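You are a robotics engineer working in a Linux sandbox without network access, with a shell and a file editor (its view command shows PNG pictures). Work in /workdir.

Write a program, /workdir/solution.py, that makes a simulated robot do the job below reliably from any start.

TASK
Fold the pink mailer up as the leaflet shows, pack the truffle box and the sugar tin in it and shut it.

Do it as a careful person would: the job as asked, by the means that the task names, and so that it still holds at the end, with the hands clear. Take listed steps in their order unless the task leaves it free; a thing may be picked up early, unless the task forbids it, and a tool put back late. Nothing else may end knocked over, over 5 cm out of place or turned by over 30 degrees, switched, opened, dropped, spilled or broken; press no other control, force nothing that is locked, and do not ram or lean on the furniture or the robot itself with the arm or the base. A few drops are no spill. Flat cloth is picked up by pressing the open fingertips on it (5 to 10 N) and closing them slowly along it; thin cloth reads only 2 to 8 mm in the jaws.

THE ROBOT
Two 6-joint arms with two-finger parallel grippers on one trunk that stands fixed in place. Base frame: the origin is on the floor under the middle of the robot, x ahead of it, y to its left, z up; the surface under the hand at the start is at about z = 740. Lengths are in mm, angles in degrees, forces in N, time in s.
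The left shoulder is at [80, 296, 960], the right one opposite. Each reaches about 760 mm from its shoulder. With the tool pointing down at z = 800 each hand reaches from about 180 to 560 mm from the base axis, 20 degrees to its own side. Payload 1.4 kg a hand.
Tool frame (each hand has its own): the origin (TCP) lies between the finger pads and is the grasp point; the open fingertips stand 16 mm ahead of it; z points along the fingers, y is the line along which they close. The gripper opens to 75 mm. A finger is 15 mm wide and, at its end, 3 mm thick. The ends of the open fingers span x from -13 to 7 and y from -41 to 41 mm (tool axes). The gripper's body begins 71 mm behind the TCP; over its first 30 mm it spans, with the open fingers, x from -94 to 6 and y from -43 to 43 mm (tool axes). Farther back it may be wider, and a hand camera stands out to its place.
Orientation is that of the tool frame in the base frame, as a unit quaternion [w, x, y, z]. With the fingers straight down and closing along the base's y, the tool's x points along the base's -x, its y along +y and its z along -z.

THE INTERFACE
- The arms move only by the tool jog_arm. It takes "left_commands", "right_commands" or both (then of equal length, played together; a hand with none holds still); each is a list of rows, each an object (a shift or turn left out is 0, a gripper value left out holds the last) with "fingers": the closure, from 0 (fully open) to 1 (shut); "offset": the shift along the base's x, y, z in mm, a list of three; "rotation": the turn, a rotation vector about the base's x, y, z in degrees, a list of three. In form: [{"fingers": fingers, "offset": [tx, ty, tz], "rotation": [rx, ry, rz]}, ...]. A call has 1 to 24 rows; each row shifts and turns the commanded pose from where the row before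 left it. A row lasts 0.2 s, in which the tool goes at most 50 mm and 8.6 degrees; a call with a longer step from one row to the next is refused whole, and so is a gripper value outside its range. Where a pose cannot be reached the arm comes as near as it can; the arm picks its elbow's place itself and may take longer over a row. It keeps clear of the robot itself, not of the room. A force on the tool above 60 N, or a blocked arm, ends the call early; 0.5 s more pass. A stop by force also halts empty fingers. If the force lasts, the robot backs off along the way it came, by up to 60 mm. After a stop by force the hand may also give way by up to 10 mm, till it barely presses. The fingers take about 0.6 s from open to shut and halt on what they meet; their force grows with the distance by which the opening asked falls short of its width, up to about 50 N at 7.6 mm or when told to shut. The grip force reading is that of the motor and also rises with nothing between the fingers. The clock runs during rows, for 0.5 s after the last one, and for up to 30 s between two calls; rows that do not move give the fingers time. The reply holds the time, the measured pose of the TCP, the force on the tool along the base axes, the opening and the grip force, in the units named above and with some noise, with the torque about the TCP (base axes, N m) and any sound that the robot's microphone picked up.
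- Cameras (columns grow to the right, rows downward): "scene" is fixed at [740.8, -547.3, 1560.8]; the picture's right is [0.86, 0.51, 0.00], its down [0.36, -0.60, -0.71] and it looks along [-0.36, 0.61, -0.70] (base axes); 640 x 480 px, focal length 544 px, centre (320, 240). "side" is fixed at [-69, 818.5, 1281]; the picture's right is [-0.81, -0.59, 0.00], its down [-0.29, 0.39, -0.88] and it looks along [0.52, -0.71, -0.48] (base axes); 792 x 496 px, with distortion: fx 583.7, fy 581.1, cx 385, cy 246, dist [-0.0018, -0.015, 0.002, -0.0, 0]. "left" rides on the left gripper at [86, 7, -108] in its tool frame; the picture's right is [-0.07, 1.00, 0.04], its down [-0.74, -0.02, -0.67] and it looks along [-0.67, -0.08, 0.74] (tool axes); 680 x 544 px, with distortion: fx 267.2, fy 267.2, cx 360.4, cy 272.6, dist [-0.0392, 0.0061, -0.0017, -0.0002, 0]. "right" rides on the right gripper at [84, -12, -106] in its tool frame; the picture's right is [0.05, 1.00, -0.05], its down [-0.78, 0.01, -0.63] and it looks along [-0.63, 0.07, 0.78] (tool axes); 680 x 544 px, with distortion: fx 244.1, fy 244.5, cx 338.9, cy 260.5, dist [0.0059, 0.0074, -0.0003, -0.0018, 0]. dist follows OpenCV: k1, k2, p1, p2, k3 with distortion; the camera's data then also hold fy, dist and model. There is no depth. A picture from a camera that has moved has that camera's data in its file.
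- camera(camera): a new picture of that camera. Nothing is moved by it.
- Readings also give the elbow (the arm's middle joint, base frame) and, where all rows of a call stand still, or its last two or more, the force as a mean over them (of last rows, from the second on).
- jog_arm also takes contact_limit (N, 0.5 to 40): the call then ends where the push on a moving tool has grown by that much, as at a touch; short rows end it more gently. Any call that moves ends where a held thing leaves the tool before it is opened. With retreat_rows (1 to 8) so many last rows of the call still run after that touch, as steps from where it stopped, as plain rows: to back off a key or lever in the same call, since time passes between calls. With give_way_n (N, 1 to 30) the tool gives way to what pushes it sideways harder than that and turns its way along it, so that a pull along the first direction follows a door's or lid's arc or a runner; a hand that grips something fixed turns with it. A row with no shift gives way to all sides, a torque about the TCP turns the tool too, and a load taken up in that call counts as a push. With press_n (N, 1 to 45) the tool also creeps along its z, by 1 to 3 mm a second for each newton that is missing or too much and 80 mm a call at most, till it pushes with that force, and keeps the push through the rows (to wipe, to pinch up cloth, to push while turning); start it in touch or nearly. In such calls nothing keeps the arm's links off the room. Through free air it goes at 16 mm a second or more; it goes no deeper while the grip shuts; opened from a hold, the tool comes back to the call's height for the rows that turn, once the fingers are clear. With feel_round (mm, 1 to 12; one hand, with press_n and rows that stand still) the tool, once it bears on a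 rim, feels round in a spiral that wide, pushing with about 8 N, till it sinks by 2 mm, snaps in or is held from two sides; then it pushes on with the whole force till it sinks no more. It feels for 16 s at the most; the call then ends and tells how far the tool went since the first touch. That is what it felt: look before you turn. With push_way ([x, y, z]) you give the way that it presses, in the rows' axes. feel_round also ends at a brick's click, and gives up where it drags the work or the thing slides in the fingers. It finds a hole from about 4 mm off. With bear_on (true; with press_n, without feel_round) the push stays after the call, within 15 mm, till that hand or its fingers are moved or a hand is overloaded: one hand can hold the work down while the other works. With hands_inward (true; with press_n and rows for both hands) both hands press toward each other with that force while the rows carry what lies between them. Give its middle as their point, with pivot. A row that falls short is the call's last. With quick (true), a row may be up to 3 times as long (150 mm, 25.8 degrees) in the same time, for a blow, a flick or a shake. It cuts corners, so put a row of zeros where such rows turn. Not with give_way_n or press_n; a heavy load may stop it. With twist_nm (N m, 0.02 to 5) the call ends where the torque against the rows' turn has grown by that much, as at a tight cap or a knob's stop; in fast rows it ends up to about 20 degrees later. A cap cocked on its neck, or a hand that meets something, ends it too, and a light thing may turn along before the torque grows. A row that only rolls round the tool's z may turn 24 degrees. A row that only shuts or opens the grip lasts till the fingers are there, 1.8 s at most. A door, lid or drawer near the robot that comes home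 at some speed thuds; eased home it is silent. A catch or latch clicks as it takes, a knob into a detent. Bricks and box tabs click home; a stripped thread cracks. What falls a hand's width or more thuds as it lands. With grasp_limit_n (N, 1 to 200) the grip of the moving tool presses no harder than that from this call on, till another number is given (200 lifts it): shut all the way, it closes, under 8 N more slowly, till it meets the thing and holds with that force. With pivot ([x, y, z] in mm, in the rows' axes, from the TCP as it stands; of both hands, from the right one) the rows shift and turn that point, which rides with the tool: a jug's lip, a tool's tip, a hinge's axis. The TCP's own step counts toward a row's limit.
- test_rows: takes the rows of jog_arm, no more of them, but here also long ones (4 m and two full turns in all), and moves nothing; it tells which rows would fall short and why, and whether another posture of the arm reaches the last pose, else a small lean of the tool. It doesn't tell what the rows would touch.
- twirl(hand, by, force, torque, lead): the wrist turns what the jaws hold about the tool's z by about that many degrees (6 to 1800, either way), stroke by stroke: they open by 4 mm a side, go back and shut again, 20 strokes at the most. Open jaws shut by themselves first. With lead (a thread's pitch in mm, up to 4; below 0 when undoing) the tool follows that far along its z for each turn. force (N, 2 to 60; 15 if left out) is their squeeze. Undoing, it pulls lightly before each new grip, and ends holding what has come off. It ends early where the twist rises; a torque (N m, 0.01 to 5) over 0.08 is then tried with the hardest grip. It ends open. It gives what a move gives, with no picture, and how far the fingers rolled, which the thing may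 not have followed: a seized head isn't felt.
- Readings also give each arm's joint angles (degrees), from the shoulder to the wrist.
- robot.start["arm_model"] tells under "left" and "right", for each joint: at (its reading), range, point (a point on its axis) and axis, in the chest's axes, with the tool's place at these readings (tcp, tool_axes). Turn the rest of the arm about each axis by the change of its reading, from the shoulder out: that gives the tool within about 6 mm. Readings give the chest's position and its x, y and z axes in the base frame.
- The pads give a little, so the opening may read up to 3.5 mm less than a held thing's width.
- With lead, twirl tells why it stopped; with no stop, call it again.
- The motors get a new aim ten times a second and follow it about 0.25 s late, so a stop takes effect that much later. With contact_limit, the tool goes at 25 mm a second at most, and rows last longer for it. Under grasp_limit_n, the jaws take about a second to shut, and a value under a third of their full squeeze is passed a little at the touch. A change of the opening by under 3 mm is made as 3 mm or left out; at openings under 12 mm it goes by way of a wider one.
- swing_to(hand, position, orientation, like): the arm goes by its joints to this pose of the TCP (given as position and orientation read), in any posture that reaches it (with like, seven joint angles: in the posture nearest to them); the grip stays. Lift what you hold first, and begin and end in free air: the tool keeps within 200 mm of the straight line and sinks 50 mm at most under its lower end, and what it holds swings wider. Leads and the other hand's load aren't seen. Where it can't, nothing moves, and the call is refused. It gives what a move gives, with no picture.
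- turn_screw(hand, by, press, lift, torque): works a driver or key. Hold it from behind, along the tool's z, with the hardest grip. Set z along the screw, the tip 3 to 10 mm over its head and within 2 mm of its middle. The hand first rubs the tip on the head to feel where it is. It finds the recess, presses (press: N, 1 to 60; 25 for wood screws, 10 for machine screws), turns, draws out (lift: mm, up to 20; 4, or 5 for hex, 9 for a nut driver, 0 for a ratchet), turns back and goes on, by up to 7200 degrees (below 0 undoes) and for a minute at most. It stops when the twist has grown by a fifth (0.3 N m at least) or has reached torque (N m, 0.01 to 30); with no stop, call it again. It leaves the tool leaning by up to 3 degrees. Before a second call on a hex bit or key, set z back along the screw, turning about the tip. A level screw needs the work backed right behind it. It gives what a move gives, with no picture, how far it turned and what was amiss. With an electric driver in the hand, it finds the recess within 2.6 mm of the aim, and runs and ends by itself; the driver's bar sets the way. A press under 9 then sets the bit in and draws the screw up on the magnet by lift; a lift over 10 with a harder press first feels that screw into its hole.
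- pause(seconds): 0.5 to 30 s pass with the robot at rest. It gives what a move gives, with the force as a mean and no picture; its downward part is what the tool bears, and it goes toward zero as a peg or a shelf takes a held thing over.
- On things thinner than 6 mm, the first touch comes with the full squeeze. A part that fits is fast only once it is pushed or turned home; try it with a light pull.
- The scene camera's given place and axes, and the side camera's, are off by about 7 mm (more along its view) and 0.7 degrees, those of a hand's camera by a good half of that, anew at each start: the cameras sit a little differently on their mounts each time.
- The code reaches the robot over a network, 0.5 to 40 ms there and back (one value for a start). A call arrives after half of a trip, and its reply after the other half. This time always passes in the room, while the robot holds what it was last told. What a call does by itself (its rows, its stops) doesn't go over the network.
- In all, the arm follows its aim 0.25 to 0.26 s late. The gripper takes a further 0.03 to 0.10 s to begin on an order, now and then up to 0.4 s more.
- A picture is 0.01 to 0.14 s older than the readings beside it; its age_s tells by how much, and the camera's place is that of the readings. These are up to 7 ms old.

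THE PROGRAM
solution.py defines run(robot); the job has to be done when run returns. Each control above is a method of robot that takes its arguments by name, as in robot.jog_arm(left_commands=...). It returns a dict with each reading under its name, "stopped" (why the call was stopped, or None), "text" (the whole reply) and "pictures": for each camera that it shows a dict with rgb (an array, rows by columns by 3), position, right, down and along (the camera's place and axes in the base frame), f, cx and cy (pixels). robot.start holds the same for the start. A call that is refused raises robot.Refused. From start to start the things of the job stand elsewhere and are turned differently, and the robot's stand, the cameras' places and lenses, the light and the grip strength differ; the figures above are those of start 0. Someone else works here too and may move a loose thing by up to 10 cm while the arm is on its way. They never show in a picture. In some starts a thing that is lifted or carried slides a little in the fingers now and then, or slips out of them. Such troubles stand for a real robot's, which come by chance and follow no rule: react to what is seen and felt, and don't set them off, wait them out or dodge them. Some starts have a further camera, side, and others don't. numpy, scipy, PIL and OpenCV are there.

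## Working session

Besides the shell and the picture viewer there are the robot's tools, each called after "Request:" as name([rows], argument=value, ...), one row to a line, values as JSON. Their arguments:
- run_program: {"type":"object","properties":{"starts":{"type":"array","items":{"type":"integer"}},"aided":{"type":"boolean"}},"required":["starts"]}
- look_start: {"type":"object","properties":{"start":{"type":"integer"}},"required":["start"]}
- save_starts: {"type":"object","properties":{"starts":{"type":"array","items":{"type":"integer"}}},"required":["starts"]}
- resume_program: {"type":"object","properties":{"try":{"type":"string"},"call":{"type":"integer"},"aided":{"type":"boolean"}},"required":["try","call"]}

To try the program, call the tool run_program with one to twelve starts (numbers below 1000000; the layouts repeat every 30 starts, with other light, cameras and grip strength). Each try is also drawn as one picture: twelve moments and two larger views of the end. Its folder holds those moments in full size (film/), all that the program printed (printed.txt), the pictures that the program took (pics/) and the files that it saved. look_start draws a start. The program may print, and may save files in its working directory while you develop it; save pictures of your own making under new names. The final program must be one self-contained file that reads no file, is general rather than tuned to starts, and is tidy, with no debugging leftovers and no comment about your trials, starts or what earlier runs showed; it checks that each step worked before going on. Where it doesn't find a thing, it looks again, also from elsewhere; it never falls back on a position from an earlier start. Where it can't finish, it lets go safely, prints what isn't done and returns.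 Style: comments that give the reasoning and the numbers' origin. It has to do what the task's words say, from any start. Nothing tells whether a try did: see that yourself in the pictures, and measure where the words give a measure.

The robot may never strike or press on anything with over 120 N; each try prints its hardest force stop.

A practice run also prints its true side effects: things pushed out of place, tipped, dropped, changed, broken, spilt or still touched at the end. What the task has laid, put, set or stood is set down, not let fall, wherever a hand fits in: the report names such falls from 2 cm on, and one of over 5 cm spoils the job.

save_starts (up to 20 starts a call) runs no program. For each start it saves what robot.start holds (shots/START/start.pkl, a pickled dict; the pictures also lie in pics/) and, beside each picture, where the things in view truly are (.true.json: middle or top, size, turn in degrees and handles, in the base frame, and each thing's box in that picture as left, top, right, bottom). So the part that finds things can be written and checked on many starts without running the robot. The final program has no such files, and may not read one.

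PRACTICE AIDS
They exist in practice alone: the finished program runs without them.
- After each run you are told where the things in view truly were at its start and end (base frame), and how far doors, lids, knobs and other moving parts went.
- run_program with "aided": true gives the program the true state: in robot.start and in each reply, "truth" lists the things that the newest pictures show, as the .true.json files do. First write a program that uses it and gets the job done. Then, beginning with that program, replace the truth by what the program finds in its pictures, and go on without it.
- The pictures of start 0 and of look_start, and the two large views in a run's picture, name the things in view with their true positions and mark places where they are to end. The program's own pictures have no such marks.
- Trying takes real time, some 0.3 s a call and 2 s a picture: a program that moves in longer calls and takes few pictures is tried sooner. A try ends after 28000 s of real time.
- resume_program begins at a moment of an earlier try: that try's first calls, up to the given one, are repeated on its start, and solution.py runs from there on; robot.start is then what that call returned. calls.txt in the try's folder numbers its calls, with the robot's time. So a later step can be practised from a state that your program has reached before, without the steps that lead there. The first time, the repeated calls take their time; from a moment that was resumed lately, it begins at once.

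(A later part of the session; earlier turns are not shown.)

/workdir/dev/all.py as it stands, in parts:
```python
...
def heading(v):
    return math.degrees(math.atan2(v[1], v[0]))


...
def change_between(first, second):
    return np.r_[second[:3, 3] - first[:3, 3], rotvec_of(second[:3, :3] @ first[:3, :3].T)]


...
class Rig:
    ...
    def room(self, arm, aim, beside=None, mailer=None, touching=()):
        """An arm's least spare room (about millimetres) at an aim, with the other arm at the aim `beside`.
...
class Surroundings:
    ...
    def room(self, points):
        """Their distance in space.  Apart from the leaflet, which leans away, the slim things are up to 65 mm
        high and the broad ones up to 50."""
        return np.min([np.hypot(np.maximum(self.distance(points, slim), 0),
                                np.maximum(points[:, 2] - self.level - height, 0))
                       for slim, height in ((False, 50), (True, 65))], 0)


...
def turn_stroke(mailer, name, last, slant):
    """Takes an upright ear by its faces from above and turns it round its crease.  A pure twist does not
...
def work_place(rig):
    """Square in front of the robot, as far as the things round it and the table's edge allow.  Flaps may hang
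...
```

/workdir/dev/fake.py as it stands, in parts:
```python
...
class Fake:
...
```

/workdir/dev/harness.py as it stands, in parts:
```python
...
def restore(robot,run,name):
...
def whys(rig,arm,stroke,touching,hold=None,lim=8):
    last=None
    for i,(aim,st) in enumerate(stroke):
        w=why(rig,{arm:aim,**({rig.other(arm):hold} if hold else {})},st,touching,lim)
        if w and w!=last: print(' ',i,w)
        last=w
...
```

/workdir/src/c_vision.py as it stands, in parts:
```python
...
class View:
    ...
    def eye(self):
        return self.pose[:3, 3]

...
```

```bash
cd /workdir; cat src/j2_place.py; cat dev/fake.py; ls runs/158_start210; ls runs/158_start210/film; grep -n "def room" -A45 src/e_motion.py
```

```text
# ------------------------------------------------------------------------------------------------
# Bringing the mailer to where both hands can work on it.
# ------------------------------------------------------------------------------------------------

BEST_DISTANCE = 418  # Farther off the hands cannot stand upright; nearer, a hard push takes them to the robot's body.
BLANK_CENTRE = vec(0, 45, 0)


def contour(mailer):
    """Points along the card's edges, in the mailer's own frame."""
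    return place(inverse(mailer.pose),
                 [place(mailer.frames[i], point) for i, point in zip(OUTLINE[0][::3], OUTLINE[1][::3])])


def work_place(rig):
    """Square in front of the robot, as far as the things round it and the table's edge allow.  Flaps may hang
    over that edge, but a fingertip could not reach one that ends just short of it."""
    mailer, around, card = rig.mailer, rig.surroundings, contour(rig.mailer)
    ends = [(INNER_END * sign, 0, 0) for side, sign in SIDES.items() if f"{side} inner wall" in mailer.lying()]
    for_hands = [(INNER_END * sign * share, y, 0)
                 for side, sign in SIDES.items() if f"{side} outer wall" in mailer.lying()
                 for share in (1.08, 1.2) for y in (-30, 0, 30)]
    borne = [*PANEL["base"].corners, *([(0, -108, 0), (60, -108, 0)] if "front wall" in mailer.lying() else [])]

    def cost(x, y, turn):
        pose = pose_of(rot_z(turn - 90), (x, y, mailer.middle[2]))
        lack = min(around.inside(place(pose, borne)).min(), around.distance(place(pose, card)).min() - 10, 0)
        awkward = sum(-10 < around.inside(place(pose, end)) < 16 for end in ends)
        cramped = max(20 - around.distance(place(pose, for_hands)).min(), 0) if for_hands else 0
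        return abs(x - BEST_DISTANCE) + 2 * abs(y) + 8 * abs(turn) - 20 * lack + 25 * awkward + 3 * cramped, pose

    return min(itertools.starmap(cost, itertools.product(range(330, 475, 4), range(-40, 41, 10), (0, -4, 4))),
               key=lambda entry: entry[0])[1]


def glide(first, last):
    """The poses through which the mailer slides from one to another, turning about its centre."""
    change = change_between(*(pose @ pose_of(np.eye(3), BLANK_CENTRE) for pose in (first, last)))
    count = 2 + int(max(norm(change[:3]) / 15, norm(change[3:]) / 5))
    return [motion(change * share, place(first, BLANK_CENTRE)) @ first for share in np.linspace(0, 1, count)]


def moves_to(rig, goal):
    return [pose @ inverse(rig.mailer.pose) for pose in glide(rig.mailer.pose, goal)]


def route_to(rig, goal):
    """Straight to the goal, or by way of a place to turn.  Gives the poses and the points that the card passes."""
    start, around, card = rig.mailer.pose, rig.surroundings, contour(rig.mailer)
    middle = (place(start, BLANK_CENTRE) + place(goal, BLANK_CENTRE)) / 2
    routes = [[goal]] + [[*(pose_of(pose[:3, :3], middle + (x, y, 0) - pose[:3, :3] @ BLANK_CENTRE)
                            for pose in (start, goal)), goal]
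                         for x in range(-80, 41, 20) for y in range(-120, 121, 30)]
    wanted = min(10, *(around.distance(place(pose, card)).min() for pose in (start, goal)))

    def cost(route):
        poses = [pose for leg in zip([start, *route], route) for pose in glide(*leg)]
        swept = np.vstack([place(pose, card) for pose in poses])
        lack = min(around.distance(swept).min() - wanted, swept[:, 0].min() - 130, 0,
                   min(around.inside(place(pose, BLANK_CENTRE)) for pose in poses) - 70)
        in_way = sum(cdist(good.corners[:len(COMPASS):2], swept).min() < 15 for good in rig.goods.values())
        return len(poses) + 5 * len(route) - 20 * lack + 20 * in_way, route, swept

    return min(map(cost, routes), key=lambda entry: entry[0])[1:]


def is_at(rig, goal, slack=1):
    change = change_between(rig.mailer.pose, goal)
    return norm(change[:2]) < 7 * slack and abs(change[5]) < 1.8 * slack


def slide(rig, holds, moves):
    """Leads the holds through the mailer's moves.  The table's friction differs, so a hand that stays behind
    pushes harder; it gives way by some 5 mm a newton."""
    paths = {arm: [hold.carried(move) for move in moves] for arm, hold in holds.items()}
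    ways = {arm: [way / max(norm(way), 2) for way in np.gradient([aim.point for aim in path], axis=0)]
            for arm, path in paths.items()}
    pushes = dict.fromkeys(holds, 1)
    for part in [*np.array_split(range(len(moves)), 1 + (len(moves) > 4)), [-1], [-1]]:
        rig.follow({arm: [path[k].but(force=path[k].force + pushes[arm] * ways[arm][k]) for k in part]
                    for arm, path in paths.items()}, speed=15)
        lags = {arm: (path[part[-1]].point - arm.point) @ ways[arm][part[-1]] for arm, path in paths.items()}
        pushes = {arm: np.clip(pushes[arm] + 0.15 * lags[arm], 0, 6) for arm in holds}
        if part[-1] in (-1, len(moves) - 1) and max(lags.values()) < 4:
            break
    rig.follow({arm: path[-1:] for arm, path in paths.items()})
    rig.mailer = rig.mailer.moved(moves[-1] @ rig.mailer.pose)
    for arm in holds:
        arm.way_out = [aim.carried(moves[-1]) for aim in arm.way_out]


def opposite_ends(mailer):
    """Pairs of flaps that lie flat and end opposite each other, with the place along them, either way round."""
    pairs = [(f"left {part}", f"right {part}", across)
             for part, across in (("back ear", 87), ("front ear", -87), ("inner wall", 0), ("lid wing", 195))]
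    for *names, across in pairs + [("front wall", "tuck flap", across) for across in (-40, 40)]:
        if set(names) <= set(mailer.lying()):
            yield from ((names, across), (names[::-1], across))


def behind(hold, up):
    """Where a hook is just clear of its flap's end, and so much higher."""
    return hold.slack(vec(*-2 * hold.force[:2], up))


def end_holds(rig, moves, names, across):
    """A hook behind each of two flaps, and through how many of the moves both hands can follow."""
    mailer, holds = rig.mailer, {}

    def reach(arm, hold):
        for count, move in enumerate(moves):
            beside, state = [other.carried(move) for other in holds.values()], mailer.moved(move @ mailer.pose)
            if any(rig.room(arm, aim.carried(move), *beside, mailer=state) < 4 for aim in (hold, behind(hold, 45))):
                return count
        return len(moves)

    for arm, panel in zip(rig.arms, map(PANEL.get, names)):
        end, force = mailer.point(*panel.spot(panel.length, across)), -3.5 * mailer.way(*panel.away) - 2 * EZ
        hooks = [hook(mailer, arm, panel, 5, pitch, way_round).but(point=end, force=force)
                 for pitch in (12, 24, 36) for way_round in (1, -1)]
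        hold = max(hooks, key=partial(reach, arm))
        moves, holds[arm] = moves[:reach(arm, hold)], hold
    return holds, len(moves)


def drag_to(rig, goal, slack=1):
    """Slides the flat card between both hands.  Fingertips on its top would not do: they grip it hardly better
    than the table does."""
    for _ in range(8):
        if is_at(rig, goal, slack):
            return
        poses = glide(rig.mailer.pose, goal)[:16]
        moves = [pose @ inverse(poses[0]) for pose in poses]

        def merit(option):
            """Over the table's edge a fingertip may catch on it."""
            points = vec(*(place(move, hold.point) for hold in option[0].values() for move in moves[:option[1] + 1]))
            return [10 * option[1] - 20 - 3 * (rig.surroundings.inside(points).min() < 16)]

        holds, count = choose((end_holds(rig, moves, *ends) for ends in opposite_ends(rig.mailer)), merit,
                              10 * len(moves) - 20)
        rig.bring({arm: behind(hold, 45) for arm, hold in holds.items()})
        look(rig, *rig.arms)
        if not is_at(rig, poses[0], 2.5):
            continue
        holds = {arm: hold.carried(rig.mailer.pose @ inverse(poses[0])) for arm, hold in holds.items()}
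        moves = moves_to(rig, poses[count - 1])
        rig.follow({arm: [behind(hold, 6), behind(hold, -2), hold] for arm, hold in holds.items()}, speed=10, rest=1)
        slide(rig, holds, moves)
        rig.follow({arm: [behind(hold.carried(moves[-1]), up) for up in (3, 45)] for arm, hold in holds.items()})
        look(rig, *rig.arms, shift=8)
        debug("drag", *(place(inverse(poses[0]), hold.point)[:2] for hold in holds.values()), len(moves), change_between(poses[count - 1], rig.mailer.pose)[[0, 1, 5]])


def lead(rig, arm, aims, goal):
    """Takes the upright front wall and slides the mailer by it.  If the other hand has a hold, it goes along."""
    (start, astride, grip), holder, moves = aims, rig.other(arm), moves_to(rig, goal)
    rig.move(arm, start, astride, grip, speed=15, rest=2)
    slide(rig, {arm: grip} | ({holder: holder.aim} if holder.way_out else {}), moves)
    rig.move(arm, *(aim.carried(moves[-1]) for aim in (astride, astride, start)))


def lead_to(rig, goal, slack=1):
    """Leads the mailer to a pose with the hand that has more room for it."""
    for _ in range(3):
        if is_at(rig, goal, slack):
            return
        mailer = rig.mailer

        def room_of(option):
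            arm, lean = option
            for state in (mailer, mailer.moved(goal)):
                yield from (rig.room(arm, aim, None, state, ["front wall"])
                            for aim, _ in plumb_stroke(state, arm.side, lean))

        arm, lean = choose(itertools.product(nearest_arms(rig, mailer.middle), (10, 20, 30, 40, 48)), room_of)
        rig.park(rig.other(arm))
        rig.travel(arm, plumb_stroke(mailer, arm.side, lean)[0][0])
        look(rig, arm)
        lead(rig, arm, [aim for aim, _ in plumb_stroke(rig.mailer, arm.side, lean)], goal)
        look(rig, arm, shift=8, creases=["front wall"])


def settle(rig):
    """Brings the mailer to its place if it is not there, after clearing the goods from its way and from
    that of the fingers."""
    goal = work_place(rig)
    route, swept = ([], place(rig.mailer.pose, contour(rig.mailer))) if is_at(rig, goal, 2) else route_to(rig, goal)
    ends = [(x * sign, y, 0) for side, sign in SIDES.items() if f"{side} outer wall" in rig.mailer.lying()
            for x in (240, 262) for y in range(-45, 46, 15)]
    taken = np.vstack([swept, *(place(goal, end) for end in ends)])
    if route: debug("route", [(p[:2, 3], round(heading(p[:, 0]))) for p in route])
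    for name, good in list(rig.goods.items()):
        if cdist(good.corners, taken).min() < (15 if route else 6):
            set_aside(rig, name, taken)
    for pose in route:
        (lead_to if rig.mailer.angles["front wall"] > 70 else drag_to)(rig, pose, 1 if pose is goal else 2)


"kinematic stand-in for the robot, to try planning offline"
from use import *
import use
class Fake:
    def __init__(s,rig): s.rig=rig; s.n=0; s.t=0; s.truth={}; s.rows=0
    def pause(s,**k): s.n+=1
    def jog_arm(s,**kw):
        s.n+=1; s.rows+=max(len(v) for k,v in kw.items() if 'commands' in k); r={'stopped':None,'text':''}
        for a in s.rig.arms:
            T=tool_pose(a.side,a.wanted); q=Rotation.from_matrix(T[:3,:3]).as_quat(); r[a.side+'_orientation']=[q[3],*q[:3]]; r[a.side+'_position']=T[:3,3]; r[a.side+'_width']=max(a.told_gap,2)
        return r
def fake(x=385,y=0,yaw=-90,angles={}):
    st={'pictures':{}}
    for h,sg in SIDES.items(): st.update({h+'_orientation':[0,0,1,0],h+'_position':[330,-340*sg,956],h+'_width':75})
    class R: start=st
    rig=Rig(R); rig.robot=Fake(rig); rig.mailer=Mailer(pose_of(rot_z(yaw),(x,y,741.5)),angles); return rig
use.look=lambda *a,**k:1; use.show=use.truth=lambda *a,**k:None
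calls.txt
ck_cal.pkl
ck_ffw.pkl
ck_flbe.pkl
ck_flfe.pkl
ck_frbe.pkl
ck_lfw.pkl
ck_llbe.pkl
ck_lrbe.pkl
cks.txt
film
film.png
log.txt
look076.pkl
look084.pkl
look088.pkl
look096.pkl
look100.pkl
look113.pkl
look118.pkl
look130.pkl
look136.pkl
look149.pkl
look154.pkl
look166.pkl
look172.pkl
look188.pkl
look195.pkl
look210.pkl
look217.pkl
look230.pkl
look245.pkl
look259.pkl
look273.pkl
look287.pkl
look301.pkl
notes.txt
p114_scene.jpg
p125_left.jpg
p131_scene.jpg
p150_scene.jpg
p161_right.jpg
p167_scene.jpg
p182_scene.jpg
p189_scene.jpg
p205_right.jpg
p211_scene.jpg
p225_left.jpg
p231_scene.jpg
p232_scene.jpg
p246_scene.jpg
p260_scene.jpg
p274_scene.jpg
p288_scene.jpg
pics
printed.txt
solution.py
texts.txt
00_0s.png
01_46s.png
02_102s.png
03_165s.png
04_225s.png
05_298s.png
06_360s.png
07_408s.png
08_440s.png
09_475s.png
10_522s.png
11_561s.png
218:    def room(self, arm, aim, beside=None, mailer=None, touching=()):
219-        """An arm's least spare room (about millimetres) at an aim, with the other arm at the aim `beside`.
220-        The fingers may touch the table, card that lies on it and the panels and goods named."""
221-        mailer = mailer or self.mailer
222-        centres, told, own_room = arm.shape_at(aim)
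223-        if own_room < -50:
224-            return own_room
225-        spare = [own_room, (centres[:, 2] - RADII)[FINGERS:].min() - self.table - 8,
226-                 (mailer.distance(centres[FINGERS:]) - RADII[FINGERS:]).min() - 3,
227-                 (mailer.distance(centres[:FINGERS], [*mailer.lying(), *touching]) - RADII[:FINGERS]).min() * 2]
228-        if self.surroundings:
229-            spare.append((self.surroundings.room(centres) - RADII).min() - 5)
230-        spare += [(cdist(centres, good.corners).min(1) - RADII).min()
231-                  for name, good in self.goods.items() if name not in touching]
232-        if beside:
233-            others = self.other(arm).shape_at(beside)
234-            true, told = (cdist(*pair) - RADII - RADII[:, None] for pair in zip((centres, told), others))
235-            spare += [true.min() - 3, told[GRIPPER:].min() - 22, told[:, GRIPPER:].min() - 22]
236-        return min(spare)
237-
238-    def travel(self, arm, goal):
239-        """Takes one arm through free air, joint by joint, by way of a detour if the straight way is blocked."""
240-        other, start = self.other(arm), arm.aim.slack()
241-        arm.correction = np.eye(4)
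242-
243-        def between(first, last):
244-            ends = [solve_joints(arm.side, inverse(arm.correction) @ aim.pose)[0] for aim in (first, last)]
245-            poses = [arm.correction @ tool_pose(arm.side, q) for q in steps(*ends, 2.5)[1:-1]]
246-            return [Aim(place(pose, TIP), pose[:3, :3], last.gap) for pose in poses] + [last]
247-
248-        def spare(aim):
249-            least = min(self.room(arm, aim, other.aim), place(aim.pose, TIP)[2] - self.table)
250-            if not arm.load:
251-                return least
252-            load = place(aim.pose, arm.load.corners)
253-            return min(least, self.mailer.distance(load).min(), self.surroundings.room(load).min(),
254-                       load[:, 2].min() - self.table)
255-
256:        def room_along(path, at_first, at_last, worst=-np.inf):
257-            # Near its ends a path can have no more room than they have.
258-            least = np.inf
259-            for k in sorted(range(len(path) - 1), key=lambda k: abs(k - len(path) / 2)):
260-                least = min(least, spare(path[k]) - min(30, at_first - 2 + 2 * k, at_last + 2 * (len(path) - k - 3)))
261-                if least < worst:
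262-                    break
263-            return least
264-
265-        def exits(aim):
266-            ways = [-aim.axes[:, 2], *itertools.product((-1, 0, 1), (-1, 0, 1), (0.4, 1.5))]
267-            ends = [end for end in (aim.but(90 * unit(way)) for way in ways) if arm.joints_for(end)[2] > 0]
268-            ends.sort(key=lambda end: -room_along([*between(aim, end), end], spare(aim), np.inf))
269-            return [[], *([end] for end in ends[:4]), *([end, end.but(80 * EZ)] for end in ends[:1])]
270-
271-        def routes():
272-            yield start, goal
273-            ways = itertools.product(exits(start), ([], [self.parked(arm)]), exits(goal))
274-            yield from sorted(([start, *out, *middle, *back[::-1], goal] for out, middle, back in ways), key=len)
275-
276-        at_start, at_goal, best = spare(start), spare(goal), (-np.inf, None)
277-        for route in routes():
278-            if all(arm.joints_for(aim)[2] > -1 for aim in route[1:]):
279-                path = [aim for leg in zip(route, route[1:]) for aim in between(*leg)]
280-                best = max(best, (room_along(path, at_start, at_goal, best[0]), path), key=lambda entry: entry[0])
281-                if best[0] >= 0:
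282-                    break
283-        if best[0] < 0: explain_travel(self, arm, best, at_start, at_goal)
284-        if best[1] is None or min(map(spare, best[1])) < min(0, at_start, at_goal) - 4:
285-            raise Trouble(f"no free way for the {arm.side} arm")
286-        # Every second point is a row, and the last rows slow down.
287-        *path, before, goal = start, *best[1]
288-        self.move(arm, *path[1::2], *(before.toward(goal, share) for share in (0, 0.7, 1)), speed=48)
289-        # What is left of the miss in free air is the error in the robot's own weight compensation.
290-        arm.trim = arm.trim + 0.3 * (arm.wanted - arm.joints)
291-
292-    def bring(self, goals):
293-        """Takes the arms to their goals in turn.  The second first makes way if it has to."""
294-        (first, goal), *_ = goals.items()
295-        if self.room(first, goal, self.other(first).aim) < min(15, self.room(first, goal)):
296-            self.park(self.other(first))
297-        for arm, goal in goals.items():
298-            self.travel(arm, goal)
299-
300-    def parked(self, arm):
301-        return Aim((330, -340 * arm.sign, self.table + 200), tool_axes(180), arm.aim.gap)
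```

View /workdir/runs/158_start210/film.png

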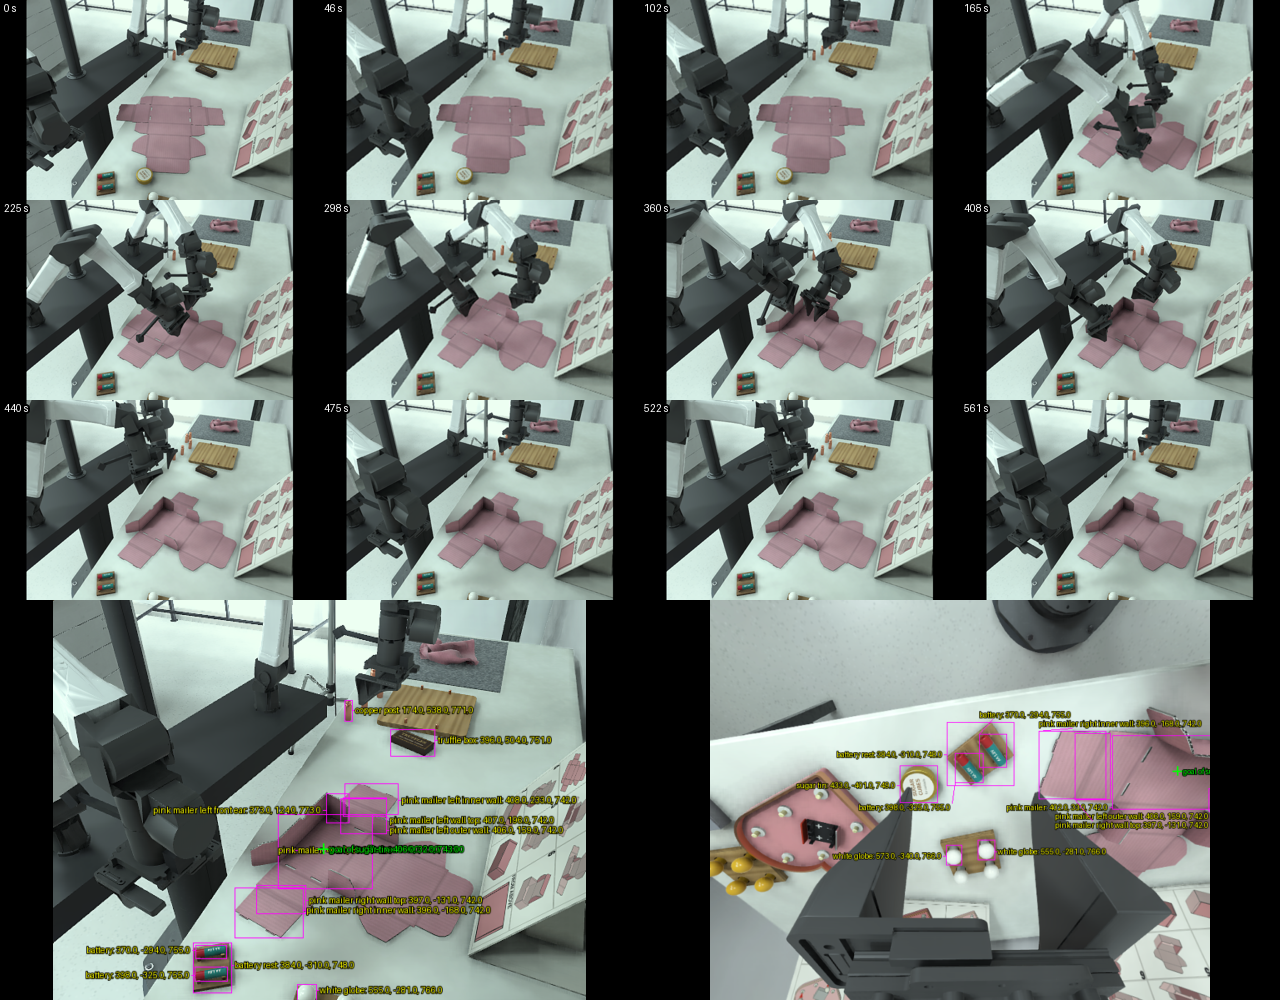

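```bash
cd /workdir/dev; cat use.py; grep -n "def why" -A22 harness.py 2>/dev/null || grep -rn "def why" -A22 *.py | head -50; sed -n 1,217p ../src/e_motion.py
```

```text
import glob,pickle,json,sys,time
exec(compile(''.join(open(f).read() for f in sorted(glob.glob('/workdir/src/*.py'))),'/workdir/dev/all.py','exec'))
open('/workdir/dev/all.py','w').write(''.join(open(f).read() for f in sorted(glob.glob('/workdir/src/*.py'))))
np.set_printoptions(precision=1,suppress=True,linewidth=200)
def things(s):
    T={}
    for f in sorted(glob.glob(f'/workdir/shots/{s}/pics/*.true.json')):
        for t in json.load(open(f))['things']: T[t['name']]=t
    return T
def start(s): return pickle.load(open(f'/workdir/shots/{s}/start.pkl','rb'))
def load(f):
    p=json.load(open(f.replace('.png','.json'))); p['rgb']=cv2.imread(f)[...,::-1].copy(); return p
def sheet(ims,cols,out='/workdir/dev/m.png'):
    h=max(i.shape[0] for i in ims); w=max(i.shape[1] for i in ims); S=np.zeros((h*-(-len(ims)//cols),w*cols,3),np.uint8)
    for k,i in enumerate(ims): S[k//cols*h:,k%cols*w:][:i.shape[0],:i.shape[1]]=i if i.ndim==3 else i[...,None]
    cv2.imwrite(out,S[...,::-1])
exec(open('/workdir/dev/harness.py').read())
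exec(open('/workdir/dev/seq.py').read())
def pic_of(r,n):
    k=sum('camera' in l for l in open(r+'/calls.txt').read().split('\n')[:n])
    return sorted(f for f in glob.glob(r+'/pics/*.png') if not f.split('/')[-1].startswith('000'))[k-1]
106:def why(rig,aims,M=None,touching=(),lim=10):
107-    M=M or rig.mailer; out=[]; sh=[a.shape_at(b) for a,b in aims.items()]
108-    for (c,told,own),al,(a,aim) in zip(sh,(touching,()),aims.items()):
109-        s=a.side[0]; w=a.joints_for(aim); out+=[(own,s+' own %s'%np.round(w[0]+w[1]).astype(int))]
110-        d=(c[:,2]-RADII)[FINGERS:]-rig.table-8; out+=[(d.min(),s+' table '+bname(d.argmin()+FINGERS))]
111-        for p in PANELS:
112-            d=M.distance(c,[n for n in PANEL if n!=p.name])-RADII; d[FINGERS:]-=3; d[:FINGERS]*=2
113-            if p.name in [*M.lying(),*al]: d[:FINGERS]=99
114-            out+=[(d.min(),s+' %s %s'%(SHORT[p.name],bname(d.argmin())))]
115-    if len(sh)==2:
116-        for k in (0,1):
117-            d=cdist(sh[0][k],sh[1][k])-RADII-RADII[:,None]-(3,22)[k]
118-            if k: d[:GRIPPER,:GRIPPER]=99
119-            i,j=np.unravel_index(d.argmin(),d.shape); out+=[(d.min(),'arms %s %s'%(bname(i),bname(j)))]
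120-    return '; '.join('%.0f %s'%o for o in sorted(out)[:3] if o[0]<lim)
121:def whys(rig,arm,stroke,touching,hold=None,lim=8):
122-    last=None
123-    for i,(aim,st) in enumerate(stroke):
124-        w=why(rig,{arm:aim,**({rig.other(arm):hold} if hold else {})},st,touching,lim)
125-        if w and w!=last: print(' ',i,w)
126-        last=w
127-def explain(room,option):
128-    import sys
129-    f=sys._getframe(2).f_locals; debug('   room %.0f'%room,sys._getframe(2).f_code.co_name)
130-    if 'holder' not in f: return
131-    rig,arm=f['rig'],f['arm']
132-    if option is None: return
133-    plan,_,above,hold=option; W=[(why(rig,{arm:aim,rig.other(arm):braced(hold,aim)},st,f['touching'],6),i) for i,(aim,st) in enumerate(plan(rig.mailer))]
134-    W+=[(why(rig,{arm:aim,rig.other(arm):above},st,f['touching'],6),'above') for aim,st in coarse_first(plan(rig.mailer))[:2]]
135-    W=[(w,str(i)) for w,i in W]
136-    debug('  ',min(((int(w.split()[0]),i,w) for w,i in W if w),default='')[1:],place(inverse(rig.mailer.pose),hold.point)[:2],rig.mailer.axes.T@hold.axes[:,2]*10)
137-def explain_travel(rig,arm,best,a,b):
138-    if best[1] is None: return debug('   travel: none',a,b)
139-    o=rig.other(arm); r=[rig.room(arm,x,o.aim) for x in best[1]]; i=int(np.argmin(r))
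140-    debug('   travel %s %.0f ends %.0f %.0f at %d/%d'%(arm.side[0],best[0],a,b,i,len(r)),why(rig,{arm:best[1][i],o:o.aim},None,(),max(r[i]+3,3)))
141-_run=run
142-def run(robot):
143-    try: main(robot)
# ------------------------------------------------------------------------------------------------
# Moving.  The joints are springs, so a push is made by commanding each joint beyond its place by
# torque / stiffness, and it is felt from how far the joints stay behind their command.
# ------------------------------------------------------------------------------------------------

STIFFNESS = np.radians([80, 80, 80, 10, 10, 10])  # N m per degree, from pressing on the table
FRICTION_LAG = vec(0.16, 0.32, 0.26, 0.3, 0.24, 0.2)  # degrees by which a moving joint trails
OPEN = 75.0
JAW_STEP = 3.1  # the jaws make no smaller steps
TIP = vec(2, 0, 16)  # the middle of the fingers' ends
PAD = vec(1, 0, 8)  # where shut jaws bear on card
PALM = vec(6, 0, -64)  # the edge of the gripper's body between the fingers


class Aim:
    """A waypoint: the tool point `at` lies at `point` and pushes with `force`; the jaws are `gap` apart."""

    def __init__(self, point, axes, gap, at=TIP, force=(0, 0, 0)):
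        self.point, self.axes, self.gap = vec(*point), axes, gap
        self.at, self.force = vec(*at), vec(*force)
        self.pose = pose_of(axes, self.point - axes @ self.at)
        self.shapes = {}

    def but(self, shift=0, **changes):
        given = dict(point=self.point + shift, axes=self.axes, gap=self.gap, at=self.at, force=self.force)
        return Aim(**given | changes)

    def slack(self, shift=0):
        return self.but(shift, force=(0, 0, 0))

    def carried(self, change):
        turn = change[:3, :3]
        return self.but(point=place(change, self.point), axes=turn @ self.axes, force=turn @ self.force)

    def toward(self, other, share):
        def mix(first, second):
            return first + (second - first) * share

        gap = mix(self.gap, other.gap)
        return Aim(mix(place(self.pose, other.at), other.point),
                   rot(rotvec_of(other.axes @ self.axes.T) * share) @ self.axes,
                   gap if abs(gap - other.gap) > JAW_STEP else other.gap, other.at, mix(self.force, other.force))


def tool_axes(camera_heading, lean=(0, 0)):
    """Fingers down, the camera toward a heading, then the wrist leant by so many degrees along x and y."""
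    return rot((-lean[1], lean[0], 0)) @ rot_z(camera_heading) @ np.diag([1.0, -1, -1])


def balls(*stations):
    """A row of touching balls through stations (x, y, z, radius)."""
    return np.vstack([steps(vec(*a), vec(*b), max(4, 0.4 * (a[3] + b[3]))) for a, b in zip(stations, stations[1:])])


# The robot's shape as balls, from the given sizes and from pictures.  A finger is a three-cornered
# plate: its edge on the camera's side runs along z, the other at 45 degrees.
FINGER_BALLS = np.vstack([balls((5.7, 1.3, 14.7, 1.3), (-4, 11, -48, 11)),
                          balls((-1.5, 1.3, 14.7, 1.3), (-30, 6, -22, 6), (-52, 9, -43, 10), (-82, 12, -58, 15))])
HAND_BALLS = np.vstack([*(balls((-82, y, -68, 13), (-6, y, -68, 13)) for y in (-30, 0, 30)),
                        balls((-44, 0, -166, 29), (-44, 0, -100, 29)), balls((-10, 0, -120, 9), (75, 0, -120, 9)),
                        [(90, 0, -116, 24)]])
LINK_BALLS = [balls((0, 0, 130, 33), (0, 0, 264, 38)),
              balls((0, 0, 0, 48), (60, 0, 60, 48), (110, 0, 60, 30), (245, 0, 60, 30)),
              vec((0, 0, 0, 36), (74, 0, 50, 32), (74, 0, 70, 32))]
FINGERS = 2 * len(FINGER_BALLS)
GRIPPER = FINGERS + len(HAND_BALLS)
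RADII = np.vstack([FINGER_BALLS, FINGER_BALLS, HAND_BALLS, *LINK_BALLS])[:, 3]


def arm_balls(side, q, gap):
    """The balls' centres: first the fingers, then the rest of the hand, then the links."""
    *links, _, tool = link_poses(side, q)
    finger = FINGER_BALLS + vec(0, gap / 2, 0, 0)
    parts = [(tool, np.vstack([finger, finger * vec(1, -1, 1, 1), HAND_BALLS])), *zip(links, LINK_BALLS)]
    return np.vstack([place(pose, part[:, :3]) for pose, part in parts])


class Arm:
    """One arm: what it was told, what it reads, and where it truly is."""

    def __init__(self, side, reply):
        self.side, self.sign = side, SIDES[side]
        self.calibration = Calibration(side)
        self.correction = np.eye(4)
        self.way_out, self.load, self.taken_at = [], None, None
        self.lag, self.trim = np.zeros(6), np.zeros(6)
        self.read(reply)
        self.told_gap = self.gap
        self.start_afresh()

    def read(self, reply):
        w, x, y, z = reply[f"{self.side}_orientation"]
        self.reading = pose_of(Rotation.from_quat([x, y, z, w]).as_matrix(), reply[f"{self.side}_position"])
        self.joints = solve_joints(self.side, self.reading)[0]
        self.gap = reply[f"{self.side}_width"]

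    def start_afresh(self):
        self.told, self.wanted, self.lag = self.reading, self.joints, np.zeros(6)
        self.aim_here()

    def aim_here(self):
        pose = self.correction @ self.calibration.true_pose(self.wanted)
        self.aim = Aim(place(pose, TIP), pose[:3, :3], self.told_gap)

    @property
    def pose(self):
        return self.correction @ self.calibration.true_pose(self.joints, self.aim.force, self.aim.at)

    @property
    def point(self):
        return place(self.pose, self.aim.at)

    @property
    def push(self):
        """The force that the tool exerts, good to a newton or two."""
        behind = (solve_joints(self.side, self.told)[0] - self.lag - self.trim - self.joints) / FRICTION_LAG
        slopes = levers(self.side, self.joints, self.aim.at)[0] / (STIFFNESS * FRICTION_LAG)[:, None]
        return np.linalg.lstsq(slopes, behind, rcond=None)[0]

    @property
    def lack(self):
        """The force with which the joints' springs pull the tool toward its aim, beyond the one that was planned."""
        slopes = levers(self.side, self.joints, self.aim.at)[0]
        return np.linalg.solve(1000 * np.radians(slopes.T / STIFFNESS @ slopes), self.aim.point - self.point)

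    def joints_for(self, aim):
        """What the joints should read at an aim, what to add for its force, and the room to the limits."""
        q, room = solve_joints(self.side, inverse(self.correction) @ aim.pose)
        wanted = self.calibration.reading(np.maximum(q, JOINT_LOW), aim.force, aim.at)
        spring = levers(self.side, q, aim.at)[0] @ aim.force / STIFFNESS
        return wanted, spring, min(room, (wanted + spring - JOINT_LOW).min(), (JOINT_HIGH - wanted - spring).min())

    def shape_at(self, aim):
        """The arm's balls where they are and where they are commanded to be, and its room to its own limits.
        The robot keeps itself clear by the commanded posture, keeps its hands 160 mm ahead of its middle,
        and takes an arm for blocked whose joint stays some 20 degrees behind."""
        if self.side not in aim.shapes:
            wanted, spring, joint_room = self.joints_for(aim)
            q = solve_joints(self.side, inverse(self.correction) @ aim.pose)[0]
            told = arm_balls(self.side, wanted + spring, aim.gap)
            room = min(2 * joint_room, 4 * (17 - np.abs(spring).max()),
                       (told[:, 0] - RADII)[np.r_[:GRIPPER, -3:0]].min() - 160)
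            aim.shapes[self.side] = (place(self.correction, arm_balls(self.side, q, aim.gap)), told,
                                     room if joint_room > -1 else joint_room - 50)
        return aim.shapes[self.side]

    def row_to(self, aim):
        wanted, spring, _ = self.joints_for(aim)
        self.lag = np.clip(self.lag + 2 * (wanted - self.wanted), -FRICTION_LAG, FRICTION_LAG)
        change = change_between(self.told, tool_pose(self.side, wanted + spring + self.lag + self.trim))
        change /= max(1, norm(change[:3]) / 49, norm(change[3:]) / 8.5)
        self.told = pose_of(rot(change[3:]) @ self.told[:3, :3], self.told[:3, 3] + change[:3])
        self.aim, self.wanted = aim, wanted
        gap = 0 if self.load else aim.gap
        if abs(gap - self.told_gap) > JAW_STEP or gap == 0:
            self.told_gap = gap
        return {"offset": change[:3].tolist(), "rotation": change[3:].tolist(),
                "fingers": float(np.clip(1 - self.told_gap / OPEN, 0, 1))}


class Rig:
    """Both arms and the cameras, with what is known of the things that they must keep clear of."""

    def __init__(self, robot):
        self.robot = robot
        self.left, self.right = self.arms = [Arm(side, robot.start) for side in SIDES]
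        self.fixed_cameras = [name for name in ("scene", "side") if name in robot.start["pictures"]]
        self.fixed_poses = {}
        self.mailer, self.surroundings = None, None
        self.goods, self.packed, self.dropped = {}, {}, {}  # on the table, in the mailer, and yet to be found again
        self.clicks, self.latched, self.attempt = 0, [], 0

    @property
    def table(self):
        return self.mailer.middle[2] - HALF_CARD

    def other(self, arm):
        return self.left if arm is self.right else self.right

    def take(self, reply):
        for arm in self.arms:
            arm.read(reply)
        self.clicks += reply["text"].count("click")

    def follow(self, paths, speed=30, rest=0, **options):
        """Runs arms through their lists of aims side by side, at `speed` millimetres a row."""
        rows = [{arm: arm.aim for arm in paths}]
        for i in range(max(len(path) for path in paths.values())):
            legs = {arm: (rows[-1][arm], path[min(i, len(path) - 1)]) for arm, path in paths.items()}
            # A newton of push is some 4 mm of command.
            count = math.ceil(max(max(norm(end.point - place(start.pose, end.at)) / speed, 0.5,
                                      norm(end.force - start.force) * 4 / max(speed, 10),
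                                      norm(rotvec_of(end.axes @ start.axes.T)) / min(7.5, speed))
                                  for start, end in legs.values()) - 1e-6)
            rows += [{arm: start.toward(end, (k + 1) / count) for arm, (start, end) in legs.items()}
                     for k in range(count)]
        rows = rows[1:] + rows[-1:] * rest
        for first in range(0, len(rows), 24):
            reply = self.robot.jog_arm(**options, **{
                f"{arm.side}_commands": [arm.row_to(row[arm]) for row in rows[first:first + 24]] for arm in paths})
            self.take(reply)
            stopped = reply["stopped"] or ("out of reach" if "short" in reply["text"] else "")
            if stopped:
                debug(stopped, reply["left_contact_force"], reply["right_contact_force"])
                holding = {arm: [arm.aim] for arm in self.arms if arm.aim.force.any()}
                for arm in self.arms:
                    arm.start_afresh()
                if "left the tool" not in stopped or any(arm.load for arm in self.arms):
                    raise Trouble(f"a move ended early: {stopped}")
                # Card that gives way between the jaws also counts as a thing lost.
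                done = first + int(re.search(r"row (\d+)", stopped)[1]) - 1
                remaining = {arm: [row[arm] for row in rows[done:]] for arm in paths}
                return self.follow(holding | remaining, speed, **options)

    def move(self, arm, *aims, **options):
        self.follow({arm: aims}, **options)
```

```bash
cd /workdir/dev; cat > t1.py <<'E'
from fake import *
rig=restore(None,'158_start210/','flfe'); rig.robot=Fake(rig)
name='right front ear'; arm=rig.right
print(rig.mailer.middle, heading(rig.mailer.axes[:,0]), work_place(rig)[:2,3], change_between(np.eye(4),arm.correction))
for slant in (15,22,8,0,30):
    st=turn_stroke(rig.mailer,name,150,slant)
    print(slant, np.round([rig.room(arm,a,None,s,[name]) for a,s in st]))
    whys(rig,arm,st,[name],lim=0)
E
python t1.py
```

```text
[401.4  32.4 740.5] -91.60284428327203 [394.  30.] [ 1.7 -2.1 -1.3 -0.2 -0.  -0.1]
15 [  2. -52.   5.   5.  23.  39.  51.  51.  51.  51.  49.  40.  30.  23.  25.  23.  16.  10.   4.  -0. -51. -51.  -1.   4.   4.  -1. -51. -51.  -0.   4.  10.  16.  23.  23.  23. -51.]
  1 -52 r own [ 25  20 132  23  16 120]
  19 -0 r own [37 73 35 88  5 10]
  20 -51 r own [39 74 33 89  4  4]
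  21 -51 r own [41 74 33 89  3 -1]
  22 -1 r own [43 73 35 88  1 -6]
  25 -1 r own [43 73 35 88  1 -6]
  26 -51 r own [41 74 33 89  3 -1]
  27 -51 r own [39 74 33 89  4  4]
  28 -0 r own [37 73 35 88  5 10]
  35 -51 r own [28 65 41 89 11 31]
22 [ 10.   2.  10.  10.  29.  46.  52.  52.  52.  52.  44.  34.  21.  11.   5. -52. -60. -65. -65. -65. -66. -66. -65. -65. -65. -65. -66. -66. -65. -65. -65. -60. -52. -52. -52. -69.]
  15 -52 r own [28 74 38 90 14 30]
  16 -60 r own [30 81 24 98 12 24]
  17 -65 r own [ 32  85  16 102  10  19]
  18 -65 r own [ 34  85  17 103   8  14]
  19 -65 r own [ 36  84  17 103   6   9]
  20 -66 r own [ 39  84  17 103   4   4]
  21 -66 r own [ 41  84  17 103   2  -1]
  22 -65 r own [ 43  84  18 102   0  -6]
  23 -65 r own [ 45  84  18 102  -1 -11]
  25 -65 r own [ 43  84  18 102   0  -6]
  26 -66 r own [ 41  84  17 103   2  -1]
  27 -66 r own [ 39  84  17 103   4   4]
  28 -65 r own [ 36  84  17 103   6   9]
  29 -65 r own [ 34  85  17 103   8  14]
  30 -65 r own [ 32  85  16 102  10  19]
  31 -60 r own [30 81 24 98 12 24]
  32 -52 r own [28 74 38 90 14 30]
  35 -69 r own [ 27  80  15 107  13  28]
8 [-53. -55.  -1.  -1.  16.  33.  43.  46.  49.  49.  49.  45.  40.  35.  37.  35.  36.  36.  34.  32.  31.  31.  32.  21.  21.  32.  31.  31.  32.  34.  36.  36.  35.  35.  35.  24.]
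  0 -53 r own [ 27  13 124  42  10 121]
  1 -55 r own [ 28  20 128  30  10 123]
  2 -1 r own [ 24  24 123  32  10 118]
0 [-58. -58. -54. -54.   9.  25.  40.  41.  41.  42.  44.  45.  45.  45.  45.  45.  45.  45.  45.  45.  44.  36.  27.  18.  18.  27.  36.  44.  45.  45.  45.  45.  45.  45.  45.  49.]
  0 -58 r own [ 32  16 117  49   3 126]
  1 -58 r own [ 32  22 122  37   3 126]
  2 -54 r own [ 28  25 118  39   3 122]
30 [ 20.   8.  16.  16.  35.  45.  42.  47.  49.  49.  40.  26.  11. -52. -66. -68. -69. -70. -71. -72. -74. -74. -73. -71. -71. -73. -74. -74. -72. -71. -70. -69. -68. -68. -68. -73.]
  13 -52 r own [23 74 42 90 21 37]; -3 r rbe h(-82,-68)
  14 -66 r own [ 25  86  18 104  19  32]; -20 r rbe f(-82,-58)
  15 -68 r own [ 27  87  16 106  17  27]; -18 r rbe f(-82,-58)
  16 -69 r own [ 29  87  16 107  15  22]; -25 r rbe f(-82,-58)
  17 -70 r own [ 32  87  17 108  12  17]; -11 r rbe f(-82,-58)
  18 -71 r own [ 34  87  17 108  10  13]; -4 r rbe h(-82,-68)
  19 -72 r own [ 36  87  17 108   7   8]; -2 r fw f(3,0)
  20 -74 r own [ 39  87  17 108   5   4]; -9 r fw f(2,-4)
  21 -74 r own [ 41  86  18 108   2  -1]; -13 r fw f(1,-14)
  22 -73 r own [ 43  86  18 108   0  -5]; -12 r fw f(0,-19)
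  23 -71 r own [ 46  86  18 107  -3 -10]; -10 r fw f(2,-4)
  25 -73 r own [ 43  86  18 108   0  -5]; -12 r fw f(0,-19)
  26 -74 r own [ 41  86  18 108   2  -1]; -13 r fw f(1,-14)
  27 -74 r own [ 39  87  17 108   5   4]; -9 r fw f(2,-4)
  28 -72 r own [ 36  87  17 108   7   8]; -2 r fw f(3,0)
  29 -71 r own [ 34  87  17 108  10  13]; -4 r rbe h(-82,-68)
  30 -70 r own [ 32  87  17 108  12  17]; -11 r rbe f(-82,-58)
  31 -69 r own [ 29  87  16 107  15  22]; -25 r rbe f(-82,-58)
  32 -68 r own [ 27  87  16 106  17  27]; -18 r rbe f(-82,-58)
  33 -68 r own [ 27  87  16 106  17  27]; -6 r rbe h(-82,-68)
  35 -73 r own [ 26  83  15 111  16  26]
```

```bash
cd /workdir/dev; cat seq.py | head -80; sed -n 1,105p harness.py; grep -n "JOINT_LOW\|JOINT_HIGH" ../src/a_geometry.py
```

```text
# ---- development harness (not part of the final program) ----
import pickle, os, time, traceback
np.set_printoptions(precision=1,suppress=True,linewidth=200)
SHORT={p.name:''.join(w[0] for w in p.name.split()) for p in PANELS}
class Wrap:
    def __init__(s,robot,n=0): s.r=robot; s.start=robot.start; s.Refused=robot.Refused; s.n=n; s.truth={}; s.pics=[]; s.t=0
    def __getattr__(s,k):
        def f(**kw):
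            s.n+=1; r=getattr(s.r,k)(**kw); s.t=r.get('t',s.t)
            if k=='camera': s.truth.update({t['name']:t for t in r.get('truth') or []}); s.pic=r['pictures'][kw['camera']]
            for l in r['text'].split('\n'):
                if not l.startswith(('left_','right_','chest','t:')): open('texts.txt','a').write('%d %s\n'%(s.n,l[:300]))
                if re.search('sound|short|click|heard|thud|microph',l): debug('  #%d'%s.n,l[:200])
            return r
        return f
QUIET=()
FMT='%s=%.0f'
def angs(d): return ' '.join(FMT%(SHORT[k],v) for k,v in d.items() if abs(v)>.7 and SHORT[k] not in QUIET)
def truth(rig,*cams,tag='',use=False,keep=False):
    R=rig.robot
    if R.start.get('truth') is None: return {}
    if cams and not keep: R.truth={}
    for c in cams: R.camera(camera=c); cv2.imwrite('p%03d_%s.jpg'%(R.n,c),np.asarray(R.pic['rgb'],np.uint8)[...,::-1])
    m=R.truth.get('pink mailer'); A={p.name:R.truth['pink mailer '+p.name]['now'] for p in PANELS[1:] if 'pink mailer '+p.name in R.truth}
    if m: debug('  #%d TRUE'%R.n,tag,[int(v) for v in m['centre']],int(m['yaw']),m['tilt'] or '',angs(A))
    if use: rig.mailer=rig.mailer.folded(A)
    return A
def show(rig,arm,tag=''):
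    M=rig.mailer; debug('  #%d'%rig.robot.n,tag,arm.side[0],place(inverse(M.pose),arm.point),'err',M.axes.T@(arm.point-arm.aim.point),'push',M.axes.T@arm.push,'w',arm.gap)
_look=look
def tangles(R): return {p.name:R.truth['pink mailer '+p.name]['now'] for p in PANELS[1:] if 'pink mailer '+p.name in R.truth}
def look(rig,*arms,**kw):
    R=rig.robot; R.truth={}; guess=rig.mailer; got=[]
    def spy(f):
        def g(a):
            v=f(a); got.append(({**R.pic,'rgb':cv2.imencode('.png',np.asarray(R.pic['rgb'],np.uint8),[cv2.IMWRITE_PNG_COMPRESSION,1])[1]},getattr(a,'side',None),v.pose,v.anchor,np.packbits(v.hidden))); return v
        return g
    rig.view,rig.fixed_view=spy(rig.view),spy(rig.fixed_view); r=0
    try: r=_look(rig,*arms,**kw)
    finally:
        del rig.view,rig.fixed_view
        pickle.dump(dict(views=got,pose=guess.pose,angles=guess.angles,kw=kw,truth=R.truth,out=(rig.mailer.pose,rig.mailer.angles)),open('look%03d.pkl'%R.n,'wb'))
        M=rig.mailer; T=M.folded(tangles(R))
        debug('#%d look'%R.n,''.join(a.side[0] for a in arms),M.middle[:2],'%.1f'%heading(M.axes[:,0]),*['%s=%.0f'%(SHORT[k],M.bend(k))+('(%+.0f)'%(M.bend(k)-T.bend(k)) if R.truth else '') for k in kw.get('creases') or {}])
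    return r
def pack_state(o):
    if isinstance(o,(list,tuple)): return type(o)(pack_state(x) for x in o)
    if isinstance(o,dict): return {k:pack_state(v) for k,v in o.items()}
    if type(o).__name__ in globals() and hasattr(o,'__dict__'): return {'__cls':type(o).__name__,**{k:pack_state(v) for k,v in o.__dict__.items() if k not in('robot','arms','shapes')}}
    return o
def unpack_state(o):
    if isinstance(o,(list,tuple)): return type(o)(unpack_state(x) for x in o)
    if isinstance(o,dict):
        d={k:unpack_state(v) for k,v in o.items() if k!='__cls'}
        if '__cls' not in o: return d
        x=object.__new__(globals()[o['__cls']]); x.__dict__.update(d)
        if o['__cls']=='Aim': x.shapes={}
        if o['__cls']=='Mailer': x.__init__(x.pose,x.angles)
        return x
    return o
def save(rig,name):
    pickle.dump((rig.robot.n,pack_state(rig)),open('ck_%s.pkl'%name,'wb')); open('cks.txt','a').write('%s %d %.0f\n'%(name,rig.robot.n,rig.robot.t))
def restore(robot,run,name):
    import glob
    n,st=pickle.load(open(glob.glob('/workdir/runs/%s/ck_%s.pkl'%(run+'*'*(run[-1]!='/'),name))[0],'rb')); rig=unpack_state(st); rig.arms=[rig.left,rig.right]
    for a in rig.arms: a.__dict__.setdefault('load',None)
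    for k,v in dict(surroundings=None,goods={},packed={},dropped={},latched=[],attempt=0,felt_lid=0,fixed_poses={}).items(): rig.__dict__.setdefault(k,v)
    if rig.surroundings: rig.surroundings.__dict__.setdefault('clear_of_slim',rig.surroundings.clear+200)
    if rig.surroundings: rig.surroundings.__dict__.setdefault('things',(rig.surroundings.clear==0).astype(np.uint8))
    if robot: rig.robot=Wrap(robot,n)
    return rig
VERBOSE=False
def debug(*a):
    t=re.sub(' +',' ',' '.join(str({k:v for k,v in x.items() if isinstance(v,(int,float,str))} if isinstance(x,dict) else x) for x in a)).replace('[ ','[')
    open('log.txt','a').write(t+'\n')
    if VERBOSE: print(t)
def note(*a): open('notes.txt','a').write(' '.join(str({k:v for k,v in x.items() if isinstance(v,(int,float,str))} if isinstance(x,dict) else x) for x in a)+'\n')
_Step=Step.__init__
def _si(s,text,action,is_done,creases=()):
    def act():
        rig=action.args[0]; name=''.join(w[0] for w in text.split() if w!='the'); debug('==',text,rig.attempt)
        try: action()
        finally:
            if rig.robot.start.get('truth') is not None: truth(rig,'scene',keep=True)
        save(rig,name+(str(rig.attempt) if rig.attempt else ''))
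        if not is_done(): print('not done:',text,angs({k:rig.mailer.angles[k] for k in creases}))
        if name==UNTIL: raise SystemExit(0)
    _Step(s,text,act,is_done,creases)
Step.__init__=_si; UNTIL=None
_survey=survey
def survey(rig):
    if rig.surroundings is None: _survey(rig); save(rig,'cal')
def go(rig):
    for a in rig.arms: a.read(rig.robot.start)
    global Rig; R0=Rig; Rig=lambda robot:rig
    try: _run(rig.robot)
    finally: Rig=R0
_Tr=Trouble.__init__
def _ti(s,t): _Tr(s,t); debug('TROUBLE',t,*[f.name for f in traceback.extract_stack()[-7:-1]])
Trouble.__init__=_ti
def bname(i):
    n=len(FINGER_BALLS)
    if i<FINGERS: return 'f(%d,%d)'%(FINGER_BALLS[i%n,0],FINGER_BALLS[i%n,2])
    if i<GRIPPER: return 'h(%d,%d)'%(HAND_BALLS[i-FINGERS,0],HAND_BALLS[i-FINGERS,2])
    return 'link%d'%(i-len(RADII))
112:JOINT_LOW = vec(-148, -88, 14, -88, -88, -118)
113:JOINT_HIGH = vec(148, 118, 175, 88, 88, 118)
152:    return q, min((q - JOINT_LOW).min(), (JOINT_HIGH - q).min(), (UPPER_ARM + fore - span) / 2)
```

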